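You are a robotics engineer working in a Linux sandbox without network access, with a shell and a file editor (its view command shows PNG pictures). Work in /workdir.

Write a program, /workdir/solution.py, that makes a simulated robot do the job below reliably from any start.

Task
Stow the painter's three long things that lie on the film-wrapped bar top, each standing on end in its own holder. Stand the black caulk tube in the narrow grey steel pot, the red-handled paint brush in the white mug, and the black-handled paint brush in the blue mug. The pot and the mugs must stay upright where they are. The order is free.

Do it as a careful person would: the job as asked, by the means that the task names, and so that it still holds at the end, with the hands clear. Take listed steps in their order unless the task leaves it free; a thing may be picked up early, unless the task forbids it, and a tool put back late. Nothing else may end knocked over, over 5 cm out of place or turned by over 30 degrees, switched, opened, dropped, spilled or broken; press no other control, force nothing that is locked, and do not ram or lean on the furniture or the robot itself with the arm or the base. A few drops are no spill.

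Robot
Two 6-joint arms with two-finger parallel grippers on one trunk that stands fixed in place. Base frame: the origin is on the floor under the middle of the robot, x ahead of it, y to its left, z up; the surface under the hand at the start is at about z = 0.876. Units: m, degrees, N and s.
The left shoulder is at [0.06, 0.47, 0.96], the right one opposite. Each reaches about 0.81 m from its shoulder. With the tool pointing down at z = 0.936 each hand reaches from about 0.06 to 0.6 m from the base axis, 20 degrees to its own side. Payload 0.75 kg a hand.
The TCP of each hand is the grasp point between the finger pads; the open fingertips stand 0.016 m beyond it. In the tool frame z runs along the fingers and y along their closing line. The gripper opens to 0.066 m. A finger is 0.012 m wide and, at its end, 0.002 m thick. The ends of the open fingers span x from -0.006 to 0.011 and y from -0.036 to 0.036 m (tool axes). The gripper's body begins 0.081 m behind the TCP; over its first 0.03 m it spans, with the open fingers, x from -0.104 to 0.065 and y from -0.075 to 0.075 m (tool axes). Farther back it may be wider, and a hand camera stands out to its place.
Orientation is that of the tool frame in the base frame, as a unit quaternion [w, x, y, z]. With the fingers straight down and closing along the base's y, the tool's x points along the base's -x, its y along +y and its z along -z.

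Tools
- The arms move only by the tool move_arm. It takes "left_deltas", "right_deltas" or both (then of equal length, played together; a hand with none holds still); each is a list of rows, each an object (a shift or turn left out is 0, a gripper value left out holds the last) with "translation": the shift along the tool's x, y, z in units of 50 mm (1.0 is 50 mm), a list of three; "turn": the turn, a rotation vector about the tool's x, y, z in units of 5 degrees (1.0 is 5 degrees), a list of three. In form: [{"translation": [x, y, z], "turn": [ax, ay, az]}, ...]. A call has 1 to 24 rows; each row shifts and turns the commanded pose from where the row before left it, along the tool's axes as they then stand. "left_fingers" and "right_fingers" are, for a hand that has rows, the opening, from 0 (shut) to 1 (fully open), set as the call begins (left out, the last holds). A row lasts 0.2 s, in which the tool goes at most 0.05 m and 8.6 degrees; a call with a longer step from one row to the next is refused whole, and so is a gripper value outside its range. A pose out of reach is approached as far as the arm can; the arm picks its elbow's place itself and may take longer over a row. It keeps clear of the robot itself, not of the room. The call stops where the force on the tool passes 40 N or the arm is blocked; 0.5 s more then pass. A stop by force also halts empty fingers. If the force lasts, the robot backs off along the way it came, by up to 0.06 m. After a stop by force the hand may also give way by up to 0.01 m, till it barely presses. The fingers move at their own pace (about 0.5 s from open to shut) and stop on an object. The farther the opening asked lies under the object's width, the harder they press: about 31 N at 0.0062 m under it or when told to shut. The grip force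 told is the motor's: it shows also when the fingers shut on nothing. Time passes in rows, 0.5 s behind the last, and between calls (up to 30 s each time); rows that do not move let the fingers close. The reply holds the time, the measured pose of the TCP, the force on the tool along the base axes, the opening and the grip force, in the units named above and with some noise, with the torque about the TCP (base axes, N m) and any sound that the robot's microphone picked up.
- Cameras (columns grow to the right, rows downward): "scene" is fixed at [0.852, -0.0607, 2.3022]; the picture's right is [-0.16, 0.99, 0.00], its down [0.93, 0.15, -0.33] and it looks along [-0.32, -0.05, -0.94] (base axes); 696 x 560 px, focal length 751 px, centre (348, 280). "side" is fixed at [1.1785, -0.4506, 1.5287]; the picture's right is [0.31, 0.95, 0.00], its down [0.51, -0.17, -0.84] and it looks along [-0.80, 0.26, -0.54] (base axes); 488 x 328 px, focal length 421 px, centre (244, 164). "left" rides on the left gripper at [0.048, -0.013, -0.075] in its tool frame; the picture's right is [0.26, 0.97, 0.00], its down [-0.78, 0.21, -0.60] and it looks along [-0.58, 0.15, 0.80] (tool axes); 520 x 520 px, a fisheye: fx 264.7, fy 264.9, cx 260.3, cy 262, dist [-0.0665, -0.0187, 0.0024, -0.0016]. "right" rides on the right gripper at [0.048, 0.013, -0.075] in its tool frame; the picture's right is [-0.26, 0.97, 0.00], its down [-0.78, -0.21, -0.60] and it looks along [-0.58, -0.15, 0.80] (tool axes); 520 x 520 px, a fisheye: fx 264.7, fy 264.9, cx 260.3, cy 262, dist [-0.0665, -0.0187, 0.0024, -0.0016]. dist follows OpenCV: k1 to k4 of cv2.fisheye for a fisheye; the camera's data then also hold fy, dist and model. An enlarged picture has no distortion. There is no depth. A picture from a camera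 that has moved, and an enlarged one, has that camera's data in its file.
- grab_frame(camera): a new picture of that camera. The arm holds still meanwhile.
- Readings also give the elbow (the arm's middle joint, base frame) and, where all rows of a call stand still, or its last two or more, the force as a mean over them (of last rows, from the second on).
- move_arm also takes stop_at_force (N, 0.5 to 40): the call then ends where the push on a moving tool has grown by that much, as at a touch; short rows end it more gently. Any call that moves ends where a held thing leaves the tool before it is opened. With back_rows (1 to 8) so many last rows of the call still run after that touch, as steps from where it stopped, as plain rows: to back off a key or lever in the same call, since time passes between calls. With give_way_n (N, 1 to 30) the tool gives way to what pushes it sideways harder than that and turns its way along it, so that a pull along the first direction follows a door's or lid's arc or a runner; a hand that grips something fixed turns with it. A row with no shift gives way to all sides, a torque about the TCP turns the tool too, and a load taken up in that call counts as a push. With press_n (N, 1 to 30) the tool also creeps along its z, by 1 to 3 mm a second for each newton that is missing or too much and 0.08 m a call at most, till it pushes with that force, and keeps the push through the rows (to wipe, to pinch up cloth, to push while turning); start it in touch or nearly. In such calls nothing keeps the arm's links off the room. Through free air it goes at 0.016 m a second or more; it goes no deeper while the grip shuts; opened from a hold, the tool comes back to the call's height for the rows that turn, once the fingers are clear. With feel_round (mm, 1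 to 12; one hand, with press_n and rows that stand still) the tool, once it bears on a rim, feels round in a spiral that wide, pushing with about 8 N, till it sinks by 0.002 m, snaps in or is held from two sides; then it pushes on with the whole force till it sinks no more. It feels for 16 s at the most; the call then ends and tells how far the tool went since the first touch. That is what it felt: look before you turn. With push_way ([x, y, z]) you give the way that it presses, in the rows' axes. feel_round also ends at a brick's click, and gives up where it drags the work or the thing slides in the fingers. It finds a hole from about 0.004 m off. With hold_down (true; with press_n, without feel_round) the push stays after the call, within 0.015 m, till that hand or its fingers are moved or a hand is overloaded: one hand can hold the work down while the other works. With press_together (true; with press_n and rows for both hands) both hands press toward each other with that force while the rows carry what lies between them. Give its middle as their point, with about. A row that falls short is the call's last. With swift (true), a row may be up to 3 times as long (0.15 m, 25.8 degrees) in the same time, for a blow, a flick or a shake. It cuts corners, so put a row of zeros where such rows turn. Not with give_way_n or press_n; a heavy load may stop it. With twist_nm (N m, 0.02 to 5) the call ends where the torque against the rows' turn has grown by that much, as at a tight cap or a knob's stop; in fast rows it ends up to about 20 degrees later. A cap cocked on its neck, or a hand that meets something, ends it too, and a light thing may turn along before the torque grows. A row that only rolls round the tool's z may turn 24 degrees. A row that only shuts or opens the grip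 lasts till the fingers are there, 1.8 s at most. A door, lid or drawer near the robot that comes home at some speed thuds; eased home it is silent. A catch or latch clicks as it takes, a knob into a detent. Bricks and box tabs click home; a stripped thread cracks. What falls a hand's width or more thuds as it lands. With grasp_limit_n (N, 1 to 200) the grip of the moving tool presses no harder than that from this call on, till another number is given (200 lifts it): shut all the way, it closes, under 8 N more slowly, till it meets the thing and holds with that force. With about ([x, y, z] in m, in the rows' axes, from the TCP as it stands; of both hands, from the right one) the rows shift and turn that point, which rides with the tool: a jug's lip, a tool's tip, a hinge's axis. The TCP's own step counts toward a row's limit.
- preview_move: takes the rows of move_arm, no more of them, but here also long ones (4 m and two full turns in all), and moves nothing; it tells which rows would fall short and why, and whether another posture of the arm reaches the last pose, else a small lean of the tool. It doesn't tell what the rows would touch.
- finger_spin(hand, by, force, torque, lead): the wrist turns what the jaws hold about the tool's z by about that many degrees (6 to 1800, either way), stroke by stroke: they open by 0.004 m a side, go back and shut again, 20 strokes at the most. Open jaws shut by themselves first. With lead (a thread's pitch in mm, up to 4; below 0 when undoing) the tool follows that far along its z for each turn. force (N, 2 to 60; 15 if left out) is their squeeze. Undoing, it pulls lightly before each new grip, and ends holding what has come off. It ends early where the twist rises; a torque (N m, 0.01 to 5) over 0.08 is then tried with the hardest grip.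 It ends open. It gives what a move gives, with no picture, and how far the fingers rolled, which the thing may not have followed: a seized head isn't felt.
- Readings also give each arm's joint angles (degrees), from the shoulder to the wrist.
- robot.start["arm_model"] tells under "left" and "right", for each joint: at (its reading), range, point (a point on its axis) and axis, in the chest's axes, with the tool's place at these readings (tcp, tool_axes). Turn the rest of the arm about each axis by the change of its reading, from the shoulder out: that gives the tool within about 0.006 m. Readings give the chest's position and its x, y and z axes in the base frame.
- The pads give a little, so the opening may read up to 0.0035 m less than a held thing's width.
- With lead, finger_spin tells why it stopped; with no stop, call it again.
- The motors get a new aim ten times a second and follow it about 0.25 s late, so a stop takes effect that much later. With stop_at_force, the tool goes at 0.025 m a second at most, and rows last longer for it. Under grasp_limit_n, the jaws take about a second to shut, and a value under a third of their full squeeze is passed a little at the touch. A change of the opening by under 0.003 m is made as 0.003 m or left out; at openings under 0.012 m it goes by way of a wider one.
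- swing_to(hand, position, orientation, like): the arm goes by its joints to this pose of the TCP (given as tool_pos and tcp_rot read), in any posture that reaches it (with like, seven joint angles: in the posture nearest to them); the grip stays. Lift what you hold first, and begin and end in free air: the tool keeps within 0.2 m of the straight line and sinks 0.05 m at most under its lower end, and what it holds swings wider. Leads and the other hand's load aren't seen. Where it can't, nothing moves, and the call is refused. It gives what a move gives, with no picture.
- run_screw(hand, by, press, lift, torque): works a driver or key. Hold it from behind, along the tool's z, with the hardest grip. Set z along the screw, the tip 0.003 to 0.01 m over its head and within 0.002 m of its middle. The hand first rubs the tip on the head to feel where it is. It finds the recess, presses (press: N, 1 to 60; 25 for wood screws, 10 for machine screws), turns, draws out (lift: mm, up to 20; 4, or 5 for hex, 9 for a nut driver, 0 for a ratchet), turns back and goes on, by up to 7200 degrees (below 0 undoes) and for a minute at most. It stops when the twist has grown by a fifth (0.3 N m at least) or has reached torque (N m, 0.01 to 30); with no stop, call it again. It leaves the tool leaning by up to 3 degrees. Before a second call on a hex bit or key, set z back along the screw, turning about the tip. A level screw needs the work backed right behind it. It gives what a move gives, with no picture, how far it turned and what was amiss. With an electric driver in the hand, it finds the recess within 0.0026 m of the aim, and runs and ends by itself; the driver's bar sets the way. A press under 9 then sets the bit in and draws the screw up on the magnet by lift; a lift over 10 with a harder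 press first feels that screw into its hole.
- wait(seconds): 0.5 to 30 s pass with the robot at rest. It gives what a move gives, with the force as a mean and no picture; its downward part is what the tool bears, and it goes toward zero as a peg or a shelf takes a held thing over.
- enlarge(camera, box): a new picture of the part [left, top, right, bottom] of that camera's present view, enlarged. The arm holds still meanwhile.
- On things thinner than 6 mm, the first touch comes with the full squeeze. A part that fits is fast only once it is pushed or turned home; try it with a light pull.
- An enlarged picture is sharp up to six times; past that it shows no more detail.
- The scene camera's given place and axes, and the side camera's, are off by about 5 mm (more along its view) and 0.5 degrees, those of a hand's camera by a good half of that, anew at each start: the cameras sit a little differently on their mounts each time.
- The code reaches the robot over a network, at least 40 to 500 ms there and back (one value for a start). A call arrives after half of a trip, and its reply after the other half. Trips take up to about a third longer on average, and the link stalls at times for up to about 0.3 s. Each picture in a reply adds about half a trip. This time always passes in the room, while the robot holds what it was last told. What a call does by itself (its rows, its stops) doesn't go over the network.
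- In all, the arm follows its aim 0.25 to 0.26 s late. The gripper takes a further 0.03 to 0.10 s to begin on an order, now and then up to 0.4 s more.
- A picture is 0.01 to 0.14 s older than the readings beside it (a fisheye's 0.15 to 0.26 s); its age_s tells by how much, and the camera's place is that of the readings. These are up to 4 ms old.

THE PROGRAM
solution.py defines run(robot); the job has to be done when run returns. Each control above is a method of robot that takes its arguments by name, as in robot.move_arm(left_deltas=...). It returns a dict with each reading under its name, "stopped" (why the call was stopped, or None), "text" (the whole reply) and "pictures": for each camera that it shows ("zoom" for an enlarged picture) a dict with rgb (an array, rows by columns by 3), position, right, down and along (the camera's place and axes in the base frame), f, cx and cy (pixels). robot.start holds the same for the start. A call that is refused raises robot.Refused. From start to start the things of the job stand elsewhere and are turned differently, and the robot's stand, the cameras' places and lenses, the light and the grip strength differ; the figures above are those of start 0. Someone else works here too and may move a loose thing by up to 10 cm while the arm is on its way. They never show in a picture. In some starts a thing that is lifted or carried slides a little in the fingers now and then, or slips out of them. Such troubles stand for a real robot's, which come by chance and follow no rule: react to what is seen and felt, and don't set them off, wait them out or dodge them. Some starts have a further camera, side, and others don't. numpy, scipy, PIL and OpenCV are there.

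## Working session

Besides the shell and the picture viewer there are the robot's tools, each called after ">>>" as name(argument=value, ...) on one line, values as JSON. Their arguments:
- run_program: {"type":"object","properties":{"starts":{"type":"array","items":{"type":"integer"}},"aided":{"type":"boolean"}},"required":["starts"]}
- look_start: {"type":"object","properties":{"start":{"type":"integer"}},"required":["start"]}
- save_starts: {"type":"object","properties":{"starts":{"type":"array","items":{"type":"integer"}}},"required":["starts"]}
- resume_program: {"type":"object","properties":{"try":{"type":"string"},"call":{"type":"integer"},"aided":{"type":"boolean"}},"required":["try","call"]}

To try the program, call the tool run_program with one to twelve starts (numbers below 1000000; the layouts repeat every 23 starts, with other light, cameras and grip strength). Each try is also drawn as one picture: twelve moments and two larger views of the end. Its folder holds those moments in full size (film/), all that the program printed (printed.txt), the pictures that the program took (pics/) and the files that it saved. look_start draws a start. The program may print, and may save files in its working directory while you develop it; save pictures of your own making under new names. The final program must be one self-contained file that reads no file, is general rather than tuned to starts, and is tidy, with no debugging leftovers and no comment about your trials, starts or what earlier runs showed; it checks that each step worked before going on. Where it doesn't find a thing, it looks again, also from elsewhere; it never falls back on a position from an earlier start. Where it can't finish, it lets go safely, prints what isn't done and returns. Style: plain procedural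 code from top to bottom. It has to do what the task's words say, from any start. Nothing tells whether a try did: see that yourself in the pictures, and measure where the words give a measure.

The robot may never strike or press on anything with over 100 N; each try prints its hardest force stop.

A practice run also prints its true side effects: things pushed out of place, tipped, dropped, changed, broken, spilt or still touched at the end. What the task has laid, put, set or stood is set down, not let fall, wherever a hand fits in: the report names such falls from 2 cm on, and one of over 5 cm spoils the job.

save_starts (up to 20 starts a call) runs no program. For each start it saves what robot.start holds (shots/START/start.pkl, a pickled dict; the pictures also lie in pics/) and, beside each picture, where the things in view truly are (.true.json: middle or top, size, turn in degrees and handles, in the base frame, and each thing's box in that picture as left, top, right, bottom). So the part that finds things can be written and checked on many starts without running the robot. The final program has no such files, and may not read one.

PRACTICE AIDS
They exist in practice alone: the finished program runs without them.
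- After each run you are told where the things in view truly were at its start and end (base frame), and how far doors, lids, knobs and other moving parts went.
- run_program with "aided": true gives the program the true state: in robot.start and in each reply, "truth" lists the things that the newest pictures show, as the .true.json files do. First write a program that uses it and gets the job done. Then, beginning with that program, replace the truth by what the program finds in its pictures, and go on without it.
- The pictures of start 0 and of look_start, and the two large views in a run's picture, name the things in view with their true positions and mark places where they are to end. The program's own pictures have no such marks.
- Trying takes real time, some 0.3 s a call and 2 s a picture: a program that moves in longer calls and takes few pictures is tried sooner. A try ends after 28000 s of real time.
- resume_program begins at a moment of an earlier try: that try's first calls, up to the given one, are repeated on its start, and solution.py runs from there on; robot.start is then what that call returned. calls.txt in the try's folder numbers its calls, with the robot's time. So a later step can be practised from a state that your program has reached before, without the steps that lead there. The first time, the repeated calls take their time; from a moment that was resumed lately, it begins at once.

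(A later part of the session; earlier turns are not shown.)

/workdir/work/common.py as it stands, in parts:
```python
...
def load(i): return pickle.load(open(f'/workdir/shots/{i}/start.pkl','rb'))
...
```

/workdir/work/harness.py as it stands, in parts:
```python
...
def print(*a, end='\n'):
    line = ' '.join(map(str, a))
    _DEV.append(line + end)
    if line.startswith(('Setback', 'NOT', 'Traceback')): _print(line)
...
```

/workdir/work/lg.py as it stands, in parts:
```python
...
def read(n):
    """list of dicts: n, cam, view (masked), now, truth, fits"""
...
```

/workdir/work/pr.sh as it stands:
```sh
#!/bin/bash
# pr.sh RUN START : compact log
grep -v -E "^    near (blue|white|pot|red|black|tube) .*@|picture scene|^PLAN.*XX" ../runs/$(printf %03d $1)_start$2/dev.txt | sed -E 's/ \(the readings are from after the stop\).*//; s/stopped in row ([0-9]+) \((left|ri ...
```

>>> run_program(starts=[209,202,206,200,186,179,183,177,163,156,160,154], aided=true)

```text
start 209: the program ran to its end; ended at 96 s after 74 calls; force stops 0; side effects: none; picture: runs/028_start209/film.png
truly, at the start (base frame, m): latex caulk tube middle [0.49, -0.241, 0.903], turned 90.0 degrees; stick pot top [0.666, -0.391, 0.88], turned 124.0 degrees; sash brush middle [0.442, 0.15, 0.895], turned 180.0 degrees; mug top [0.49, 0.307, 0.883], turned 0.0 degrees; paint brush middle [0.439, 0.07, 0.895], turned -180.0 degrees; mug top [0.6, 0.06, 0.892], turned 0.0 degrees; mug middle [0.508, 0.307, 0.923], turned 0.0 degrees; mug middle [0.617, 0.06, 0.933], turned 0.0 degrees
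truly, at the end (base frame, m): latex caulk tube middle [0.668, -0.392, 1.02], turned -52.0 degrees; stick pot top [0.666, -0.391, 0.88], turned 124.0 degrees; sash brush middle [0.442, 0.15, 0.895], turned 180.0 degrees; mug top [0.49, 0.307, 0.883], turned 0.0 degrees; paint brush middle [0.439, 0.07, 0.895], turned -180.0 degrees; mug top [0.6, 0.06, 0.892], turned 0.0 degrees; stirrer pot middle [0.666, -0.391, 0.926], turned 124.0 degrees; mug middle [0.617, 0.06, 0.933], turned 0.0 degrees; switch plate middle [0.94, -0.277, 0.777], turned 180.0 degrees; mug middle [0.508, 0.307, 0.923], turned 0.0 degrees

start 202: the program ran to its end; ended at 88 s after 71 calls; force stops 0; side effects: none; picture: runs/028_start202/film.png
truly, at the start (base frame, m): latex caulk tube middle [0.49, -0.141, 0.903], turned 90.0 degrees; stick pot top [0.643, -0.295, 0.88], turned 134.0 degrees; sash brush middle [0.442, 0.25, 0.895], turned 180.0 degrees; mug top [0.49, 0.407, 0.883], turned 0.0 degrees; paint brush middle [0.439, 0.17, 0.895], turned -180.0 degrees; mug top [0.6, 0.16, 0.892], turned 0.0 degrees; mug middle [0.508, 0.407, 0.923], turned 0.0 degrees; mug middle [0.617, 0.16, 0.933], turned 0.0 degrees
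truly, at the end (base frame, m): latex caulk tube middle [0.643, -0.294, 1.02], turned -48.0 degrees; stick pot top [0.643, -0.295, 0.88], turned 134.0 degrees; sash brush middle [0.442, 0.25, 0.895], turned 180.0 degrees; mug top [0.49, 0.407, 0.883], turned 0.0 degrees; paint brush middle [0.439, 0.17, 0.895], turned -180.0 degrees; mug top [0.6, 0.16, 0.892], turned 0.0 degrees; stirrer pot middle [0.643, -0.295, 0.926], turned 134.0 degrees; mug middle [0.617, 0.16, 0.933], turned 0.0 degrees; switch plate middle [0.94, -0.177, 0.777], turned 180.0 degrees; mug middle [0.508, 0.407, 0.923], turned 0.0 degrees

start 206: the program ran to its end; ended at 94 s after 76 calls; force stops 0; side effects: none; picture: runs/028_start206/film.png
truly, at the start (base frame, m): latex caulk tube middle [0.49, -0.141, 0.903], turned 90.0 degrees; stick pot top [0.464, -0.35, 0.88], turned -9.0 degrees; sash brush middle [0.441, 0.25, 0.895], turned -180.0 degrees; mug top [0.49, 0.408, 0.883], turned 0.0 degrees; paint brush middle [0.439, 0.17, 0.895], turned -180.0 degrees; mug top [0.6, 0.16, 0.892], turned 0.0 degrees; mug middle [0.617, 0.16, 0.933], turned 0.0 degrees; mug middle [0.508, 0.408, 0.923], turned 0.0 degrees; stirrer pot middle [0.464, -0.35, 0.926], turned -9.0 degrees
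truly, at the end (base frame, m): latex caulk tube middle [0.466, -0.35, 1.02], turned -48.0 degrees; stick pot top [0.464, -0.35, 0.88], turned -9.0 degrees; sash brush middle [0.441, 0.25, 0.895], turned -180.0 degrees; mug top [0.49, 0.408, 0.883], turned 0.0 degrees; paint brush middle [0.439, 0.17, 0.895], turned -180.0 degrees; mug top [0.6, 0.16, 0.892], turned 0.0 degrees; stirrer pot middle [0.464, -0.35, 0.926], turned -9.0 degrees

start 200: the program ran to its end; ended at 170 s after 102 calls; force stops 0; side effects: none; picture: runs/028_start200/film.png
truly, at the start (base frame, m): latex caulk tube middle [0.54, -0.241, 0.903], turned 90.0 degrees; sash brush middle [0.377, 0.275, 0.886], turned -48.0 degrees; mug top [0.54, 0.307, 0.883], turned 0.0 degrees; paint brush middle [0.489, 0.07, 0.895], turned -180.0 degrees; mug top [0.65, 0.06, 0.892], turned 0.0 degrees; mug middle [0.558, 0.307, 0.923], turned 0.0 degrees; mug middle [0.667, 0.06, 0.933], turned 0.0 degrees
truly, at the end (base frame, m): latex caulk tube middle [0.63, -0.401, 1.02], turned 164.0 degrees; stick pot top [0.629, -0.4, 0.88], turned 86.0 degrees; sash brush middle [0.377, 0.275, 0.886], turned -48.0 degrees; mug top [0.54, 0.307, 0.883], turned 0.0 degrees; paint brush middle [0.489, 0.07, 0.895], turned -180.0 degrees; mug top [0.65, 0.06, 0.892], turned 0.0 degrees; stirrer pot middle [0.629, -0.4, 0.926], turned 86.0 degrees; mug middle [0.667, 0.06, 0.933], turned 0.0 degrees
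Setback: the caulk tube slipped out of the fingers.

start 186: the program ran to its end; ended at 101 s after 77 calls; force stops 0; side effects: none; picture: runs/028_start186/film.png
truly, at the start (base frame, m): latex caulk tube middle [0.49, -0.241, 0.903], turned 90.0 degrees; stick pot top [0.666, -0.391, 0.88], turned 124.0 degrees; sash brush middle [0.442, 0.15, 0.895], turned 180.0 degrees; paint brush middle [0.439, 0.07, 0.895], turned -180.0 degrees; mug top [0.6, 0.06, 0.892], turned 0.0 degrees; mug middle [0.508, 0.307, 0.923], turned 0.0 degrees; mug middle [0.617, 0.06, 0.933], turned 0.0 degrees
truly, at the end (base frame, m): latex caulk tube middle [0.667, -0.391, 1.02], turned -50.0 degrees; stick pot top [0.666, -0.391, 0.88], turned 124.0 degrees; sash brush middle [0.442, 0.15, 0.895], turned 180.0 degrees; paint brush middle [0.439, 0.07, 0.895], turned -180.0 degrees; mug top [0.6, 0.06, 0.892], turned 0.0 degrees; stirrer pot middle [0.666, -0.391, 0.926], turned 124.0 degrees; mug middle [0.617, 0.06, 0.933], turned 0.0 degrees; mug middle [0.508, 0.307, 0.923], turned 0.0 degrees; switch plate middle [0.94, -0.277, 0.777], turned 180.0 degrees

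start 179: the program ran to its end; ended at 115 s after 94 calls; force stops 3, the hardest at 40 N; side effects: none; picture: runs/028_start179/film.png
truly, at the start (base frame, m): latex caulk tube middle [0.49, -0.141, 0.903], turned 90.0 degrees; stick pot top [0.643, -0.295, 0.88], turned 134.0 degrees; sash brush middle [0.441, 0.25, 0.895], turned -180.0 degrees; mug top [0.49, 0.408, 0.883], turned 0.0 degrees; paint brush middle [0.439, 0.17, 0.895], turned -180.0 degrees; mug top [0.6, 0.16, 0.892], turned 0.0 degrees; mug middle [0.508, 0.408, 0.923], turned 0.0 degrees; mug middle [0.617, 0.16, 0.933], turned 0.0 degrees
truly, at the end (base frame, m): latex caulk tube middle [0.646, -0.295, 1.02], turned -36.0 degrees; stick pot top [0.644, -0.294, 0.88], turned 134.0 degrees; sash brush middle [0.441, 0.25, 0.895], turned -180.0 degrees; paint brush middle [0.439, 0.17, 0.895], turned -180.0 degrees; mug top [0.6, 0.16, 0.892], turned 0.0 degrees; stirrer pot middle [0.644, -0.294, 0.926], turned 134.0 degrees; mug middle [0.617, 0.16, 0.933], turned 0.0 degrees
Setback: the caulk tube did not go into the steel pot.

start 183: the program ran to its end; ended at 96 s after 70 calls; force stops 0; side effects: none; picture: runs/028_start183/film.png
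truly, at the start (base frame, m): latex caulk tube middle [0.49, -0.141, 0.903], turned 90.0 degrees; stick pot top [0.464, -0.35, 0.88], turned -9.0 degrees; sash brush middle [0.442, 0.25, 0.895], turned 180.0 degrees; paint brush middle [0.439, 0.17, 0.895], turned -180.0 degrees; mug top [0.6, 0.16, 0.892], turned 0.0 degrees; mug middle [0.617, 0.16, 0.933], turned 0.0 degrees; mug middle [0.508, 0.407, 0.923], turned 0.0 degrees; stirrer pot middle [0.464, -0.35, 0.926], turned -9.0 degrees
truly, at the end (base frame, m): latex caulk tube middle [0.466, -0.351, 1.02], turned 91.0 degrees; stick pot top [0.464, -0.35, 0.88], turned -9.0 degrees; sash brush middle [0.442, 0.25, 0.895], turned 180.0 degrees; paint brush middle [0.439, 0.17, 0.895], turned -180.0 degrees; mug top [0.6, 0.16, 0.892], turned 0.0 degrees; stirrer pot middle [0.464, -0.35, 0.926], turned -9.0 degrees

start 177: the program ran to its end; ended at 99 s after 79 calls; force stops 0; side effects: none; picture: runs/028_start177/film.png
truly, at the start (base frame, m): latex caulk tube middle [0.54, -0.241, 0.903], turned 90.0 degrees; stick pot top [0.622, -0.392, 0.88], turned 92.0 degrees; sash brush middle [0.377, 0.275, 0.886], turned -48.0 degrees; mug top [0.54, 0.308, 0.883], turned 0.0 degrees; paint brush middle [0.489, 0.07, 0.895], turned -180.0 degrees; mug top [0.65, 0.06, 0.892], turned 0.0 degrees; mug middle [0.558, 0.308, 0.923], turned 0.0 degrees; mug middle [0.667, 0.06, 0.933], turned 0.0 degrees
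truly, at the end (base frame, m): latex caulk tube middle [0.623, -0.393, 1.02], turned -58.0 degrees; stick pot top [0.622, -0.392, 0.88], turned 92.0 degrees; sash brush middle [0.377, 0.275, 0.886], turned -48.0 degrees; mug top [0.54, 0.308, 0.883], turned 0.0 degrees; paint brush middle [0.489, 0.07, 0.895], turned -180.0 degrees; mug top [0.65, 0.06, 0.892], turned 0.0 degrees; stirrer pot middle [0.622, -0.392, 0.926], turned 92.0 degrees; mug middle [0.667, 0.06, 0.933], turned 0.0 degrees

start 163: the program ran to its end; ended at 101 s after 78 calls; force stops 0; side effects: none; picture: runs/028_start163/film.png
truly, at the start (base frame, m): latex caulk tube middle [0.49, -0.241, 0.903], turned 90.0 degrees; stick pot top [0.666, -0.391, 0.88], turned 124.0 degrees; sash brush middle [0.442, 0.15, 0.895], turned 180.0 degrees; mug top [0.49, 0.307, 0.883], turned 0.0 degrees; paint brush middle [0.439, 0.07, 0.895], turned -180.0 degrees; mug top [0.6, 0.06, 0.892], turned 0.0 degrees; mug middle [0.508, 0.307, 0.923], turned 0.0 degrees; mug middle [0.617, 0.06, 0.933], turned 0.0 degrees
truly, at the end (base frame, m): latex caulk tube middle [0.666, -0.391, 1.02], turned -55.0 degrees; stick pot top [0.666, -0.391, 0.88], turned 124.0 degrees; sash brush middle [0.442, 0.15, 0.895], turned 180.0 degrees; mug top [0.49, 0.307, 0.883], turned 0.0 degrees; paint brush middle [0.439, 0.07, 0.895], turned -180.0 degrees; mug top [0.6, 0.06, 0.892], turned 0.0 degrees; stirrer pot middle [0.666, -0.391, 0.926], turned 124.0 degrees; mug middle [0.617, 0.06, 0.933], turned 0.0 degrees; switch plate middle [0.94, -0.277, 0.777], turned 180.0 degrees; mug middle [0.508, 0.307, 0.923], turned 0.0 degrees

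start 156: the program ran to its end; ended at 892 s after 555 calls; force stops 25, the hardest at 58 N; side effects: stick pot tipped; plate photo a was pushed out of place; stick pot was pushed out of place; picture: runs/028_start156/film.png
truly, at the start (base frame, m): latex caulk tube middle [0.49, -0.141, 0.903], turned 90.0 degrees; stick pot top [0.643, -0.295, 0.88], turned 134.0 degrees; sash brush middle [0.441, 0.25, 0.895], turned -180.0 degrees; mug top [0.49, 0.408, 0.883], turned 0.0 degrees; paint brush middle [0.439, 0.17, 0.895], turned -180.0 degrees; mug top [0.6, 0.16, 0.892], turned 0.0 degrees; mug middle [0.617, 0.16, 0.933], turned 0.0 degrees; mug middle [0.508, 0.408, 0.923], turned 0.0 degrees
truly, at the end (base frame, m): latex caulk tube middle [1.01, -0.125, 0.803], turned -51.0 degrees; stick pot top [0.857, -0.145, 0.81], turned -82.0 degrees; sash brush middle [0.441, 0.25, 0.895], turned -180.0 degrees; mug top [0.49, 0.408, 0.883], turned 0.0 degrees; paint brush middle [0.439, 0.17, 0.895], turned -180.0 degrees; mug top [0.6, 0.16, 0.892], turned 0.0 degrees
Setback: the caulk tube is not seen where the fingers should hold it.
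Setback: the caulk tube moved in the fingers.
Setback: the caulk tube did not go into the steel pot.
Setback: the caulk tube is not seen where the fingers should hold it.
Setback: the caulk tube did not go into the steel pot.
Setback: the caulk tube is not seen where the fingers should hold it.
Setback: the caulk tube slipped out of the fingers.
Setback: the caulk tube did not go into the steel pot.
Setback: the right hand did not get where it should.
Setback: the caulk tube did not go into the steel pot.
Setback: the caulk tube did not go into the steel pot.
Setback: the caulk tube did not go into the steel pot.
Setback: the right hand does not reach the steel pot.
Setback: the caulk tube did not go into the steel pot.
Setback: the caulk tube did not go into the steel pot.
Setback: the caulk tube did not go into the steel pot.
Setback: the caulk tube did not go into the steel pot.
Setback: the right hand did not get where it should.
Setback: the caulk tube did not go into the steel pot.
Setback: the caulk tube is not seen standing in the steel pot.
NOT done: the caulk tube in the steel pot.

start 160: the program ran to its end; ended at 83 s after 71 calls; force stops 0; side effects: none; picture: runs/028_start160/film.png
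truly, at the start (base frame, m): latex caulk tube middle [0.49, -0.141, 0.903], turned 90.0 degrees; stick pot top [0.464, -0.35, 0.88], turned -9.0 degrees; sash brush middle [0.441, 0.25, 0.895], turned -180.0 degrees; mug top [0.49, 0.408, 0.883], turned 0.0 degrees; paint brush middle [0.439, 0.17, 0.895], turned -180.0 degrees; mug top [0.6, 0.16, 0.892], turned 0.0 degrees; mug middle [0.617, 0.16, 0.933], turned 0.0 degrees; mug middle [0.508, 0.408, 0.923], turned 0.0 degrees; stirrer pot middle [0.464, -0.35, 0.926], turned -9.0 degrees
truly, at the end (base frame, m): latex caulk tube middle [0.466, -0.349, 1.02], turned -52.0 degrees; stick pot top [0.464, -0.35, 0.88], turned -9.0 degrees; sash brush middle [0.441, 0.25, 0.895], turned -180.0 degrees; mug top [0.49, 0.408, 0.883], turned 0.0 degrees; paint brush middle [0.439, 0.17, 0.895], turned -180.0 degrees; mug top [0.6, 0.16, 0.892], turned 0.0 degrees; stirrer pot middle [0.464, -0.35, 0.926], turned -9.0 degrees

start 154: the program ran to its end; ended at 217 s after 164 calls; force stops 2, the hardest at 40 N; side effects: none; picture: runs/028_start154/film.png
truly, at the start (base frame, m): latex caulk tube middle [0.54, -0.241, 0.903], turned 90.0 degrees; sash brush middle [0.377, 0.275, 0.886], turned -48.0 degrees; mug top [0.54, 0.308, 0.883], turned 0.0 degrees; paint brush middle [0.489, 0.07, 0.895], turned -180.0 degrees; mug top [0.65, 0.06, 0.892], turned 0.0 degrees; mug middle [0.558, 0.308, 0.923], turned 0.0 degrees; mug middle [0.667, 0.06, 0.933], turned 0.0 degrees
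truly, at the end (base frame, m): latex caulk tube middle [0.628, -0.394, 1.02], turned -128.0 degrees; stick pot top [0.626, -0.394, 0.88], turned 92.0 degrees; sash brush middle [0.377, 0.275, 0.886], turned -48.0 degrees; mug top [0.54, 0.308, 0.883], turned 0.0 degrees; paint brush middle [0.489, 0.07, 0.895], turned -180.0 degrees; mug top [0.65, 0.06, 0.892], turned 0.0 degrees; stirrer pot middle [0.626, -0.394, 0.926], turned 92.0 degrees; mug middle [0.667, 0.06, 0.933], turned 0.0 degrees
Setback: the caulk tube is not where it was.
Setback: the caulk tube is not where it was.
Setback: the caulk tube slipped out of the fingers.
Setback: the caulk tube did not go into the steel pot.
Setback: the caulk tube did not go into the steel pot.
```

```bash
cd /workdir/work; ./pr.sh 28 156 | grep -v picture | head -150 | cut -c1-150
```

```text
    bar blue 0.84 [593.,162.,977.] ax[-0.023,-0.006,1.]
    bar white 0.78 [487.,403.,975.] ax[0.005,-0.018,1.]
    bar pot 0.83 [640.,-294.,975.] ax[-0.003,-0.006,1.]
    bar tube 0.78 [488.,-117.,903.] ax[0.007,-1.,-0.014]
    bar red 0.89 [399.,249.,891.] ax[-0.991,-0.047,0.125]
    bar black 0.67 [398.,172.,891.] ax[-1.,0.015,0.023]
    broom 0.74 [631.,333.,971.] ax[0.654,-0.157,-0.74]
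PLAN tube cost 1.25 right tilt 15 at 0.118 way 1
PLAN tube cost 1.62 right tilt 5 at 0.118 way 1
    near tube 0.60 [495.,-115.,901.] ax[0.046,-0.998,-0.039]
    near tube 0.65 [496.,-116.,900.] ax[0.047,-0.998,-0.052]
    near tube 0.63 [496.,-116.,901.] ax[0.042,-0.998,-0.048]
    offset [4.,0.8,0.]
    CREEP short 0.7 Fz 6 z 902.3
    EASE z 902.3 Fz 6
  #17 t35 right rows 4 {'right_fingers': 0} pos [497.,-114.4,901.8] F [-4.,-3.,4.] w 0.0437  
    ring 0.69    foot 0.37    held tube False 0.00/0.19 tcp in thing [1.,0.,118.1] tilt 5.0 side 0.0 foot [480.6,-8.4,962.3] ax [0.042,-0.999,-0.003]
Setback: the caulk tube is not seen where the fingers should hold it.
    ring 0.75    foot 0.68    held tube True 0.29/0.31 tcp in thing [22.1,3.8,119.7] tilt 3.3 side 1.3 foot [607.8,-339.1,1022.4] ax [0.011,-0.033,0.9
Setback: the caulk tube moved in the fingers.
    ring 0.81    foot 0.60    held tube True 0.21/0.24 tcp in thing [21.6,4.1,120.9] tilt 3.5 side 1.4 foot [601.2,-343.4,1021.4] ax [0.,-0.004,1.]
    near pot 0.64 [650.,-306.,963.] ax[0.055,0.023,0.998]
    near pot 0.67 [651.,-306.,962.] ax[0.031,0.026,0.999]
    CREEP short 3.7 Fz 2 z 1116.8
    in_place (0.09799999999999999, 0.2) False n 21 median 1.68 mm
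    SIGHT 0.64 holder [649.,-305.,966.] ax[0.032,0.03,0.999] moved [-2.6,0.1,1.3] foot in holder [2.2,-1.2,129.4] ax [0.002,-0.004,1.]
    in_place (-0.001, 0.011) False n 6 median 3.23 mm
    CREEP short 5.3 Fz -10 z 1120.9
Setback: the caulk tube did not go into the steel pot.
    ring 0.69    foot 0.30    held tube False 0.04/0.30 tcp in thing [21.6,4.1,120.9] tilt 3.5 side 1.4 foot [651.4,-305.3,999.5] ax [0.044,0.036,0.99
Setback: the caulk tube is not seen where the fingers should hold it.
    ring 0.73    foot 0.61    held tube True 0.51/0.51 tcp in thing [21.8,3.7,123.3] tilt 1.4 side 1.1 foot [584.7,-337.5,1021.4] ax [0.037,-0.022,0.9
    near pot 0.70 [650.,-307.,959.] ax[0.042,0.009,0.999]
    near pot 0.72 [648.,-307.,962.] ax[0.048,0.034,0.998]
    CREEP short 0.4 Fz 2 z 1116.5
    in_place (0.09799999999999999, 0.2) True n 19 median 1.09 mm
    SIGHT 0.68 holder [647.,-305.,967.] ax[0.042,0.032,0.999] moved [-2.3,0.5,0.5] foot in holder [2.9,-0.7,125.4] ax [0.004,0.001,1.]
    in_place (-0.001, 0.011) True n 13 median 0.66 mm
    CREEP short 0.2 Fz -0 z 1103.3
    in_place (0.09799999999999999, 0.2) False n 19 median 1.15 mm
    SIGHT 0.62 holder [648.,-305.,968.] ax[0.041,0.032,0.999] moved [-0.2,0.1,0.7] foot in holder [0.1,0.3,111.7] ax [-0.006,-0.003,1.]
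    in_place (-0.001, 0.011) True n 12 median 0.65 mm
    CREEP short 6.0 Fz -13 z 1125.0
Setback: the caulk tube did not go into the steel pot.
    ring 0.73    foot 0.33    held tube False 0.05/0.40 tcp in thing [21.8,3.7,123.3] tilt 1.4 side 1.1 foot [650.2,-302.4,1001.3] ax [0.041,0.032,0.9
Setback: the caulk tube is not seen where the fingers should hold it.
  #89 t137 right rows 19 {} pos [518.1,-226.8,1083.1] F [-1.,-1.,-0.] w 0.0000 stopped in row 9 (right hand): the held thing left the tool; the comman
Setback: the caulk tube slipped out of the fingers.
  #90 t139 right rows 4 {'right_fingers': 1} pos [518.2,-226.7,1083.2] F [-1.,0.,-1.] w 0.0657  
    near pot 0.16 [631.,-290.,979.] ax[-0.001,-0.001,1.]
    bar pot 0.82 [701.,-269.,975.] ax[0.004,-0.006,1.]
    bar tube 0.77 [572.,-266.,900.] ax[0.634,-0.773,0.039]
PLAN tube cost 4.32 right tilt -5 at 0.118 way 1
    near tube 0.68 [572.,-263.,896.] ax[0.662,-0.749,-0.007]
    near tube 0.67 [573.,-264.,895.] ax[0.659,-0.752,-0.02]
    near tube 0.67 [573.,-264.,896.] ax[0.659,-0.752,-0.019]
    offset [2.6,1.6,0.]
    CREEP short -0.5 Fz 4 z 896.1
    EASE z 896.1 Fz 4
  #106 t170 right rows 4 {'right_fingers': 0} pos [571.4,-263.8,895.8] F [14.,7.,4.] w 0.0440  
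  #109 t177 right rows 24 {} pos [558.5,-207.1,965.2] F [-6.,-5.,-3.] w 0.0440 STOP r5 40 N
    ring 0.67    foot 0.59    held tube True 0.53/0.47 tcp in thing [0.4,5.9,121.9] tilt -6.5 side -0.2 foot [648.4,-306.1,1005.5] ax [0.034,0.,0.999]
    near pot 0.74 [709.,-283.,962.] ax[0.032,0.015,0.999]
    near pot 0.72 [705.,-284.,968.] ax[0.068,0.038,0.997]
    CREEP short 6.9 Fz 2 z 1126.8
    in_place (0.09799999999999999, 0.2) True n 9 median 0.34 mm
    SIGHT 0.49 holder [715.,-286.,974.] ax[0.069,0.038,0.997] moved [9.2,-2.8,0.9] foot in holder [-9.3,3.6,130.2] ax [0.005,0.003,1.]
    in_place (-0.001, 0.011) True n 5 median 1.71 mm
    CREEP short -5.1 Fz -1 z 1103.0
    in_place (0.09799999999999999, 0.2) True n 8 median 0.15 mm
    SIGHT 0.38 holder [706.,-280.,972.] ax[0.069,0.038,0.997] moved [-10.2,5.8,-3.] foot in holder [9.9,-4.7,109.9] ax [0.004,-0.007,1.]
    in_place (-0.001, 0.011) False n 6 median 3.28 mm
    CREEP short -2.2 Fz -11 z 1138.9
Setback: the caulk tube did not go into the steel pot.
  #144 t226 right rows 9 {} pos [717.7,-279.1,1119.1] F [-23.,-13.,-8.] w 0.0437 STOP r3 46 N
  #145 t228 right rows 20 {} pos [714.4,-269.7,1105.6] F [-28.,-16.,-8.] w 0.0437 STOP r4 40 N
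  #146 t230 right rows 24 {} pos [712.1,-258.5,1099.3] F [-13.,-10.,-5.] w 0.0437 STOP r5 40 N
  #147 t234 right rows 24 {} pos [707.8,-251.,1105.6] F [-6.,-3.,-0.] w 0.0437 STOP r7 40 N
Setback: the right hand did not get where it should.
  #149 t237 right rows 14 {} pos [699.6,-230.7,1096.6] F [-25.,-17.,-4.] w 0.0437 STOP r4 40 N
  #150 t239 right rows 24 {} pos [692.3,-223.3,1107.8] F [-9.,-6.,-3.] w 0.0437 STOP r5 40 N
    ring 0.71    foot 0.65    held tube True 0.44/0.37 tcp in thing [-2.9,3.,129.3] tilt -6.9 side 1.2 foot [639.5,-307.7,1010.4] ax [-0.003,-0.024,1.
    near pot 0.75 [712.,-283.,955.] ax[0.003,-0.01,1.]
    near pot 0.67 [706.,-284.,965.] ax[0.053,0.032,0.998]
  #165 t264 right rows 3 {} pos [724.3,-277.1,1098.2] F [-1.,-0.,-1.] w 0.0437 STOP r3 40 N
    CREEP short -30.1 Fz -4 z 1093.9
    in_place (0.09799999999999999, 0.2) True n 19 median 0.39 mm
    SIGHT 0.59 holder [707.,-282.,971.] ax[0.053,0.029,0.998] moved [-1.4,0.8,1.2] foot in holder [0.2,-0.8,93.7] ax [0.012,-0.003,1.]
    in_place (-0.001, 0.011) True n 16 median 2.30 mm
    CREEP short -18.3 Fz -4 z 1093.9
    in_place (0.09799999999999999, 0.2) True n 19 median 0.36 mm
    SIGHT 0.57 holder [707.,-282.,971.] ax[0.052,0.026,0.998] moved [0.1,0.,0.4] foot in holder [0.2,-0.9,93.3] ax [0.012,-0.,1.]
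    in_place (-0.001, 0.011) False n 16 median 2.48 mm
    CREEP short -32.3 Fz -12 z 1172.7
Setback: the caulk tube did not go into the steel pot.
    ring 0.71    foot 0.60    held tube True 0.61/0.59 tcp in thing [0.3,5.,128.4] tilt -8.1 side 0.6 foot [647.1,-313.2,1028.] ax [0.011,-0.008,1.]
    near pot 0.68 [710.,-285.,960.] ax[0.023,0.008,1.]
    near pot 0.66 [707.,-285.,966.] ax[0.063,0.034,0.997]
  #197 t306 right rows 3 {} pos [719.1,-280.8,1103.6] F [-5.,-2.,-2.] w 0.0437 STOP r3 40 N
    CREEP short -20.5 Fz -2 z 1103.6
    in_place (0.09799999999999999, 0.2) True n 21 median 0.74 mm
    SIGHT 0.57 holder [707.,-282.,971.] ax[0.063,0.034,0.997] moved [-3.1,1.9,-0.9] foot in holder [2.7,-0.3,105.1] ax [0.032,0.008,0.999]
    in_place (-0.001, 0.011) True n 15 median 0.77 mm
    CREEP short -17.4 Fz -4 z 1093.5
    in_place (0.09799999999999999, 0.2) True n 20 median 0.47 mm
    SIGHT 0.49 holder [707.,-282.,971.] ax[0.063,0.034,0.997] moved [-1.1,-0.2,0.8] foot in holder [0.3,0.8,94.2] ax [0.002,0.,1.]
    in_place (-0.001, 0.011) False n 15 median 2.32 mm
    CREEP short -1.2 Fz -14 z 1139.8
Setback: the caulk tube did not go into the steel pot.
  #214 t327 right rows 10 {} pos [704.4,-277.2,1149.4] F [-30.,-18.,-10.] w 0.0437 STOP r3 40 N
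  #215 t330 right rows 15 {} pos [693.1,-260.8,1136.6] F [-26.,-16.,-7.] w 0.0437 STOP r4 40 N
    ring 0.73    foot 0.58    held tube True 0.28/0.31 tcp in thing [9.2,2.1,127.] tilt -12.0 side 1.5 foot [648.7,-313.,1016.7] ax [0.053,-0.045,0.99
    near pot 0.68 [714.,-284.,955.] ax[-0.005,0.009,1.]
    near pot 0.60 [708.,-286.,966.] ax[0.062,0.038,0.997]
    CREEP short -2.7 Fz -1 z 1119.8
    in_place (0.09799999999999999, 0.2) False n 19 median 1.41 mm
    SIGHT 0.36 holder [707.,-283.,971.] ax[0.062,0.038,0.997] moved [-2.8,1.4,0.1] foot in holder [3.8,-0.7,122.] ax [0.002,0.002,1.]
    in_place (-0.001, 0.011) False n 7 median 3.67 mm
    CREEP short 2.8 Fz -9 z 1135.2
Setback: the caulk tube did not go into the steel pot.
Setback: the right hand does not reach the steel pot.
  #238 t364 right rows 21 {} pos [706.,-268.8,1133.1] F [-15.,-10.,-4.] w 0.0437 STOP r3 40 N
  #239 t367 right rows 24 {} pos [696.1,-250.7,1099.2] F [-9.,-4.,-4.] w 0.0437 STOP r4 40 N
    CREEP short 21.4 Fz 17 z 897.4
    EASE z 897.5 Fz -0
  #250 t392 right rows 4 {'right_fingers': 1} pos [493.4,-128.5,892.9] F [-20.,-17.,-3.] w 0.0654  
    bar tube 0.81 [489.,-113.,903.] ax[0.509,-0.861,-0.011]
PLAN tube cost 3.26 right tilt 15 at 0.118 way 1
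    near tube 0.62 [492.,-110.,903.] ax[0.539,-0.84,-0.065]
    near tube 0.54 [491.,-111.,903.] ax[0.534,-0.844,-0.061]
    near tube 0.48 [492.,-110.,903.] ax[0.535,-0.843,-0.063]
    offset [2.9,2.3,0.]
    CREEP short 3.0 Fz 6 z 907.3
    EASE z 907.3 Fz 6
  #273 t432 right rows 4 {'right_fingers': 0} pos [493.2,-110.1,906.1] F [4.,1.,6.] w 0.0446  
    ring 0.90    foot 0.58    held tube True 0.32/0.30 tcp in thing [2.5,0.6,123.1] tilt 9.7 side 2.4 foot [651.8,-311.6,1031.6] ax [0.053,-0.079,0.99
    near pot 0.63 [706.,-283.,971.] ax[0.143,0.051,0.988]
    near pot 0.61 [710.,-281.,960.] ax[0.089,0.032,0.995]
  #287 t456 right rows 15 {} pos [724.2,-278.8,1142.1] F [-12.,-10.,-6.] w 0.0437  ['right hand out of reach, approached as far as the arm can: row 14
  #290 t460 right rows 3 {} pos [727.5,-271.2,1094.2] F [-29.,-18.,-10.] w 0.0437 STOP r3 40 N
    CREEP short -23.4 Fz -8 z 1089.4
    in_place (0.09799999999999999, 0.2) True n 12 median 0.50 mm
    SIGHT 0.54 holder [705.,-280.,968.] ax[0.088,0.034,0.996] moved [-9.9,-1.1,-0.3] foot in holder [8.6,1.6,99.7] ax [0.005,-0.001,1.]
    in_place (-0.001, 0.011) True n 15 median 1.79 mm
    CREEP short -7.9 Fz -2 z 1094.6
    in_place (0.09799999999999999, 0.2) False n 13 median 1.16 mm
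    SIGHT 0.63 holder [706.,-280.,967.] ax[0.087,0.035,0.996] moved [1.1,0.2,-0.1] foot in holder [-2.,-0.9,105.] ax [0.001,0.005,1.]
    in_place (-0.001, 0.011) False n 3 median 3.95 mm
    CREEP short -0.4 Fz -14 z 1130.0
Setback: the caulk tube did not go into the steel pot.
```

View /workdir/runs/028_start156/film.png

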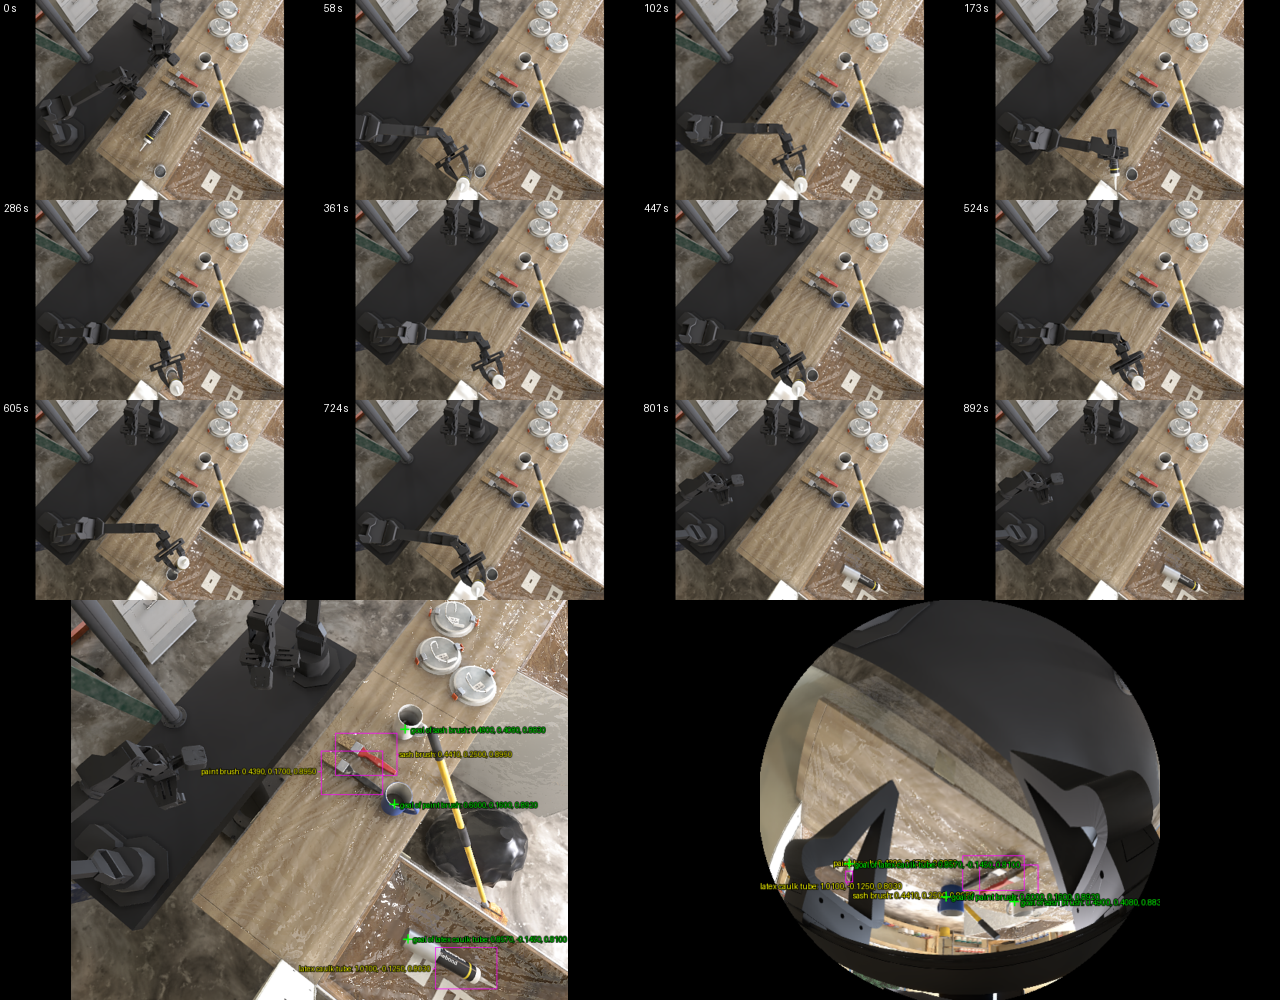

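```bash
cd /workdir/work; python3 - <<'E'
import pickle,numpy as np
L=[e for e in pickle.load(open('/workdir/runs/028_start156/log.pkl','rb')) if e[0]=='call']; now={}; last=None; lp=None
for e in L:
    now={**now,**e[4]}
    T={t['name']:t for t in e[4].get('truth') or []}
    p=T.get('stick pot',{}).get('top')
    if p and (lp is None or np.linalg.norm(np.subtract(p,lp))>0.0025): print('POT',e[1],p); lp=p
    if 16<e[1]<92 and e[2]=='move_arm' and 'latex caulk tube' in T:
        t=T['latex caulk tube']; print(e[1],'w',now['right_width'],'gf',now['right_grasp_force'],t['centre'],t['tilt'],t['foot_top_z'][0],'TCP',now['right_tool_pos'], len(e[3].get('right_deltas',[])))
E
python3 lg.py 28:156 4 450 $(python3 - <<'E'
from lg import *
print(*[e['n'] for e in read('28:156') if e['cam'] in('right','zoom') and 17<e['n']<90][:16])
E
)
```

```text
POT 0 [0.643, -0.295, 0.88]
17 w 0.0437 gf 33.0 [0.496, -0.14, 0.903] 93 0.871 TCP [0.497, -0.1144, 0.9018] 4
18 w 0.0462 gf 33.0 [0.484, -0.154, 0.91] 92 0.88 TCP [0.4851, -0.1273, 0.9282] 8
19 w 0.0462 gf 33.5 [0.485, -0.152, 0.943] 95 0.907 TCP [0.4856, -0.1264, 0.9629] 5
21 w 0.0462 gf 33.0 [0.592, -0.336, 1.173] 7 1.031 TCP [0.5788, -0.3247, 1.1419] 22
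25 w 0.0462 gf 33.7 [0.605, -0.34, 1.175] 4 1.033 TCP [0.589, -0.3331, 1.1426] 5
29 w 0.0462 gf 32.8 [0.598, -0.34, 1.174] 3 1.033 TCP [0.5799, -0.3388, 1.1423] 4
34 w 0.0462 gf 32.8 [0.603, -0.353, 1.175] 2 1.034 TCP [0.5851, -0.3512, 1.1431] 3
37 w 0.0462 gf 32.9 [0.645, -0.303, 1.19] 2 1.05 TCP [0.6275, -0.3021, 1.1579] 13
38 w 0.0462 gf 32.7 [0.653, -0.297, 1.189] 3 1.048 TCP [0.6346, -0.2959, 1.1574] 3
39 w 0.0462 gf 33.1 [0.654, -0.296, 1.187] 3 1.046 TCP [0.6362, -0.295, 1.1555] 3
40 w 0.0462 gf 32.9 [0.654, -0.296, 1.185] 3 1.044 TCP [0.6359, -0.2951, 1.153] 2
41 w 0.0462 gf 33.1 [0.653, -0.297, 1.175] 4 1.033 TCP [0.6346, -0.2957, 1.1428] 3
42 w 0.0462 gf 33.2 [0.652, -0.297, 1.161] 4 1.019 TCP [0.6336, -0.2963, 1.136] 3
43 w 0.0462 gf 32.9 [0.653, -0.297, 1.157] 4 1.016 TCP [0.6342, -0.296, 1.1325] 3
44 w 0.0462 gf 32.9 [0.654, -0.297, 1.149] 5 1.008 TCP [0.6356, -0.2965, 1.1247] 3
45 w 0.0462 gf 33.2 [0.653, -0.298, 1.142] 5 1.0 TCP [0.6345, -0.2973, 1.1168] 3
48 w 0.0462 gf 33.0 [0.654, -0.298, 1.141] 6 0.999 TCP [0.6345, -0.2976, 1.1165] 3
49 w 0.0462 gf 33.2 [0.654, -0.297, 1.146] 5 1.003 TCP [0.6353, -0.2958, 1.1209] 3
51 w 0.0462 gf 32.9 [0.585, -0.318, 1.17] 4 1.028 TCP [0.5706, -0.3086, 1.1441] 9
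52 w 0.0462 gf 32.7 [0.583, -0.321, 1.165] 4 1.023 TCP [0.5681, -0.312, 1.1393] 2
56 w 0.0462 gf 32.7 [0.586, -0.337, 1.171] 4 1.029 TCP [0.569, -0.3315, 1.1455] 4
61 w 0.0462 gf 33.3 [0.595, -0.347, 1.171] 4 1.029 TCP [0.5778, -0.3421, 1.1453] 3
64 w 0.0462 gf 33.2 [0.648, -0.303, 1.187] 2 1.046 TCP [0.6314, -0.2986, 1.1606] 14
65 w 0.0462 gf 33.3 [0.653, -0.296, 1.187] 3 1.045 TCP [0.6368, -0.2915, 1.1603] 3
66 w 0.0462 gf 33.1 [0.653, -0.296, 1.182] 3 1.041 TCP [0.6364, -0.2917, 1.1558] 3
67 w 0.0462 gf 33.2 [0.652, -0.296, 1.174] 3 1.032 TCP [0.6359, -0.2922, 1.1474] 3
68 w 0.0462 gf 32.8 [0.653, -0.296, 1.167] 3 1.025 TCP [0.636, -0.2917, 1.1408] 3
69 w 0.0462 gf 32.9 [0.653, -0.297, 1.159] 3 1.017 TCP [0.6357, -0.2934, 1.1328] 3
70 w 0.0462 gf 33.1 [0.654, -0.296, 1.152] 3 1.01 TCP [0.6374, -0.2922, 1.1258] 3
71 w 0.0462 gf 33.0 [0.654, -0.296, 1.142] 3 1.001 TCP [0.6366, -0.2929, 1.1165] 3
74 w 0.0462 gf 33.0 [0.652, -0.297, 1.138] 3 0.997 TCP [0.6344, -0.2934, 1.1127] 2
75 w 0.0462 gf 32.6 [0.651, -0.297, 1.136] 3 0.995 TCP [0.6343, -0.2937, 1.1106] 2
76 w 0.0462 gf 33.2 [0.65, -0.295, 1.135] 3 0.994 TCP [0.6331, -0.291, 1.1097] 2
77 w 0.0462 gf 32.4 [0.65, -0.294, 1.132] 2 0.991 TCP [0.6329, -0.2909, 1.1064] 2
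78 w 0.0462 gf 32.6 [0.649, -0.296, 1.129] 2 0.988 TCP [0.6324, -0.2923, 1.1033] 2
81 w 0.0462 gf 32.9 [0.651, -0.296, 1.135] 3 0.993 TCP [0.6334, -0.2923, 1.1089] 3
82 w 0.0462 gf 32.8 [0.651, -0.295, 1.138] 4 0.996 TCP [0.634, -0.292, 1.1126] 3
83 w 0.0462 gf 33.3 [0.652, -0.294, 1.14] 4 0.998 TCP [0.635, -0.291, 1.1142] 3
84 w 0.0462 gf 32.6 [0.652, -0.294, 1.151] 3 1.01 TCP [0.6348, -0.2902, 1.125] 3
86 w 0.0462 gf 32.9 [0.577, -0.32, 1.177] 3 1.036 TCP [0.5632, -0.3109, 1.1506] 9
POT 89 [0.7, -0.271, 0.88]
89 w 0.0 gf 25.2 [0.586, -0.286, 0.9] 90 0.867 TCP [0.5181, -0.2268, 1.0831] 19
90 w 0.0657 gf 0.1 [0.586, -0.286, 0.9] 90 0.867 TCP [0.5182, -0.2267, 1.0832] 4
91 w 0.0657 gf 0.2 [0.586, -0.286, 0.9] 90 0.867 TCP [0.1409, -0.1974, 1.0975] 22
POT 521 [0.857, -0.145, 0.81]
```

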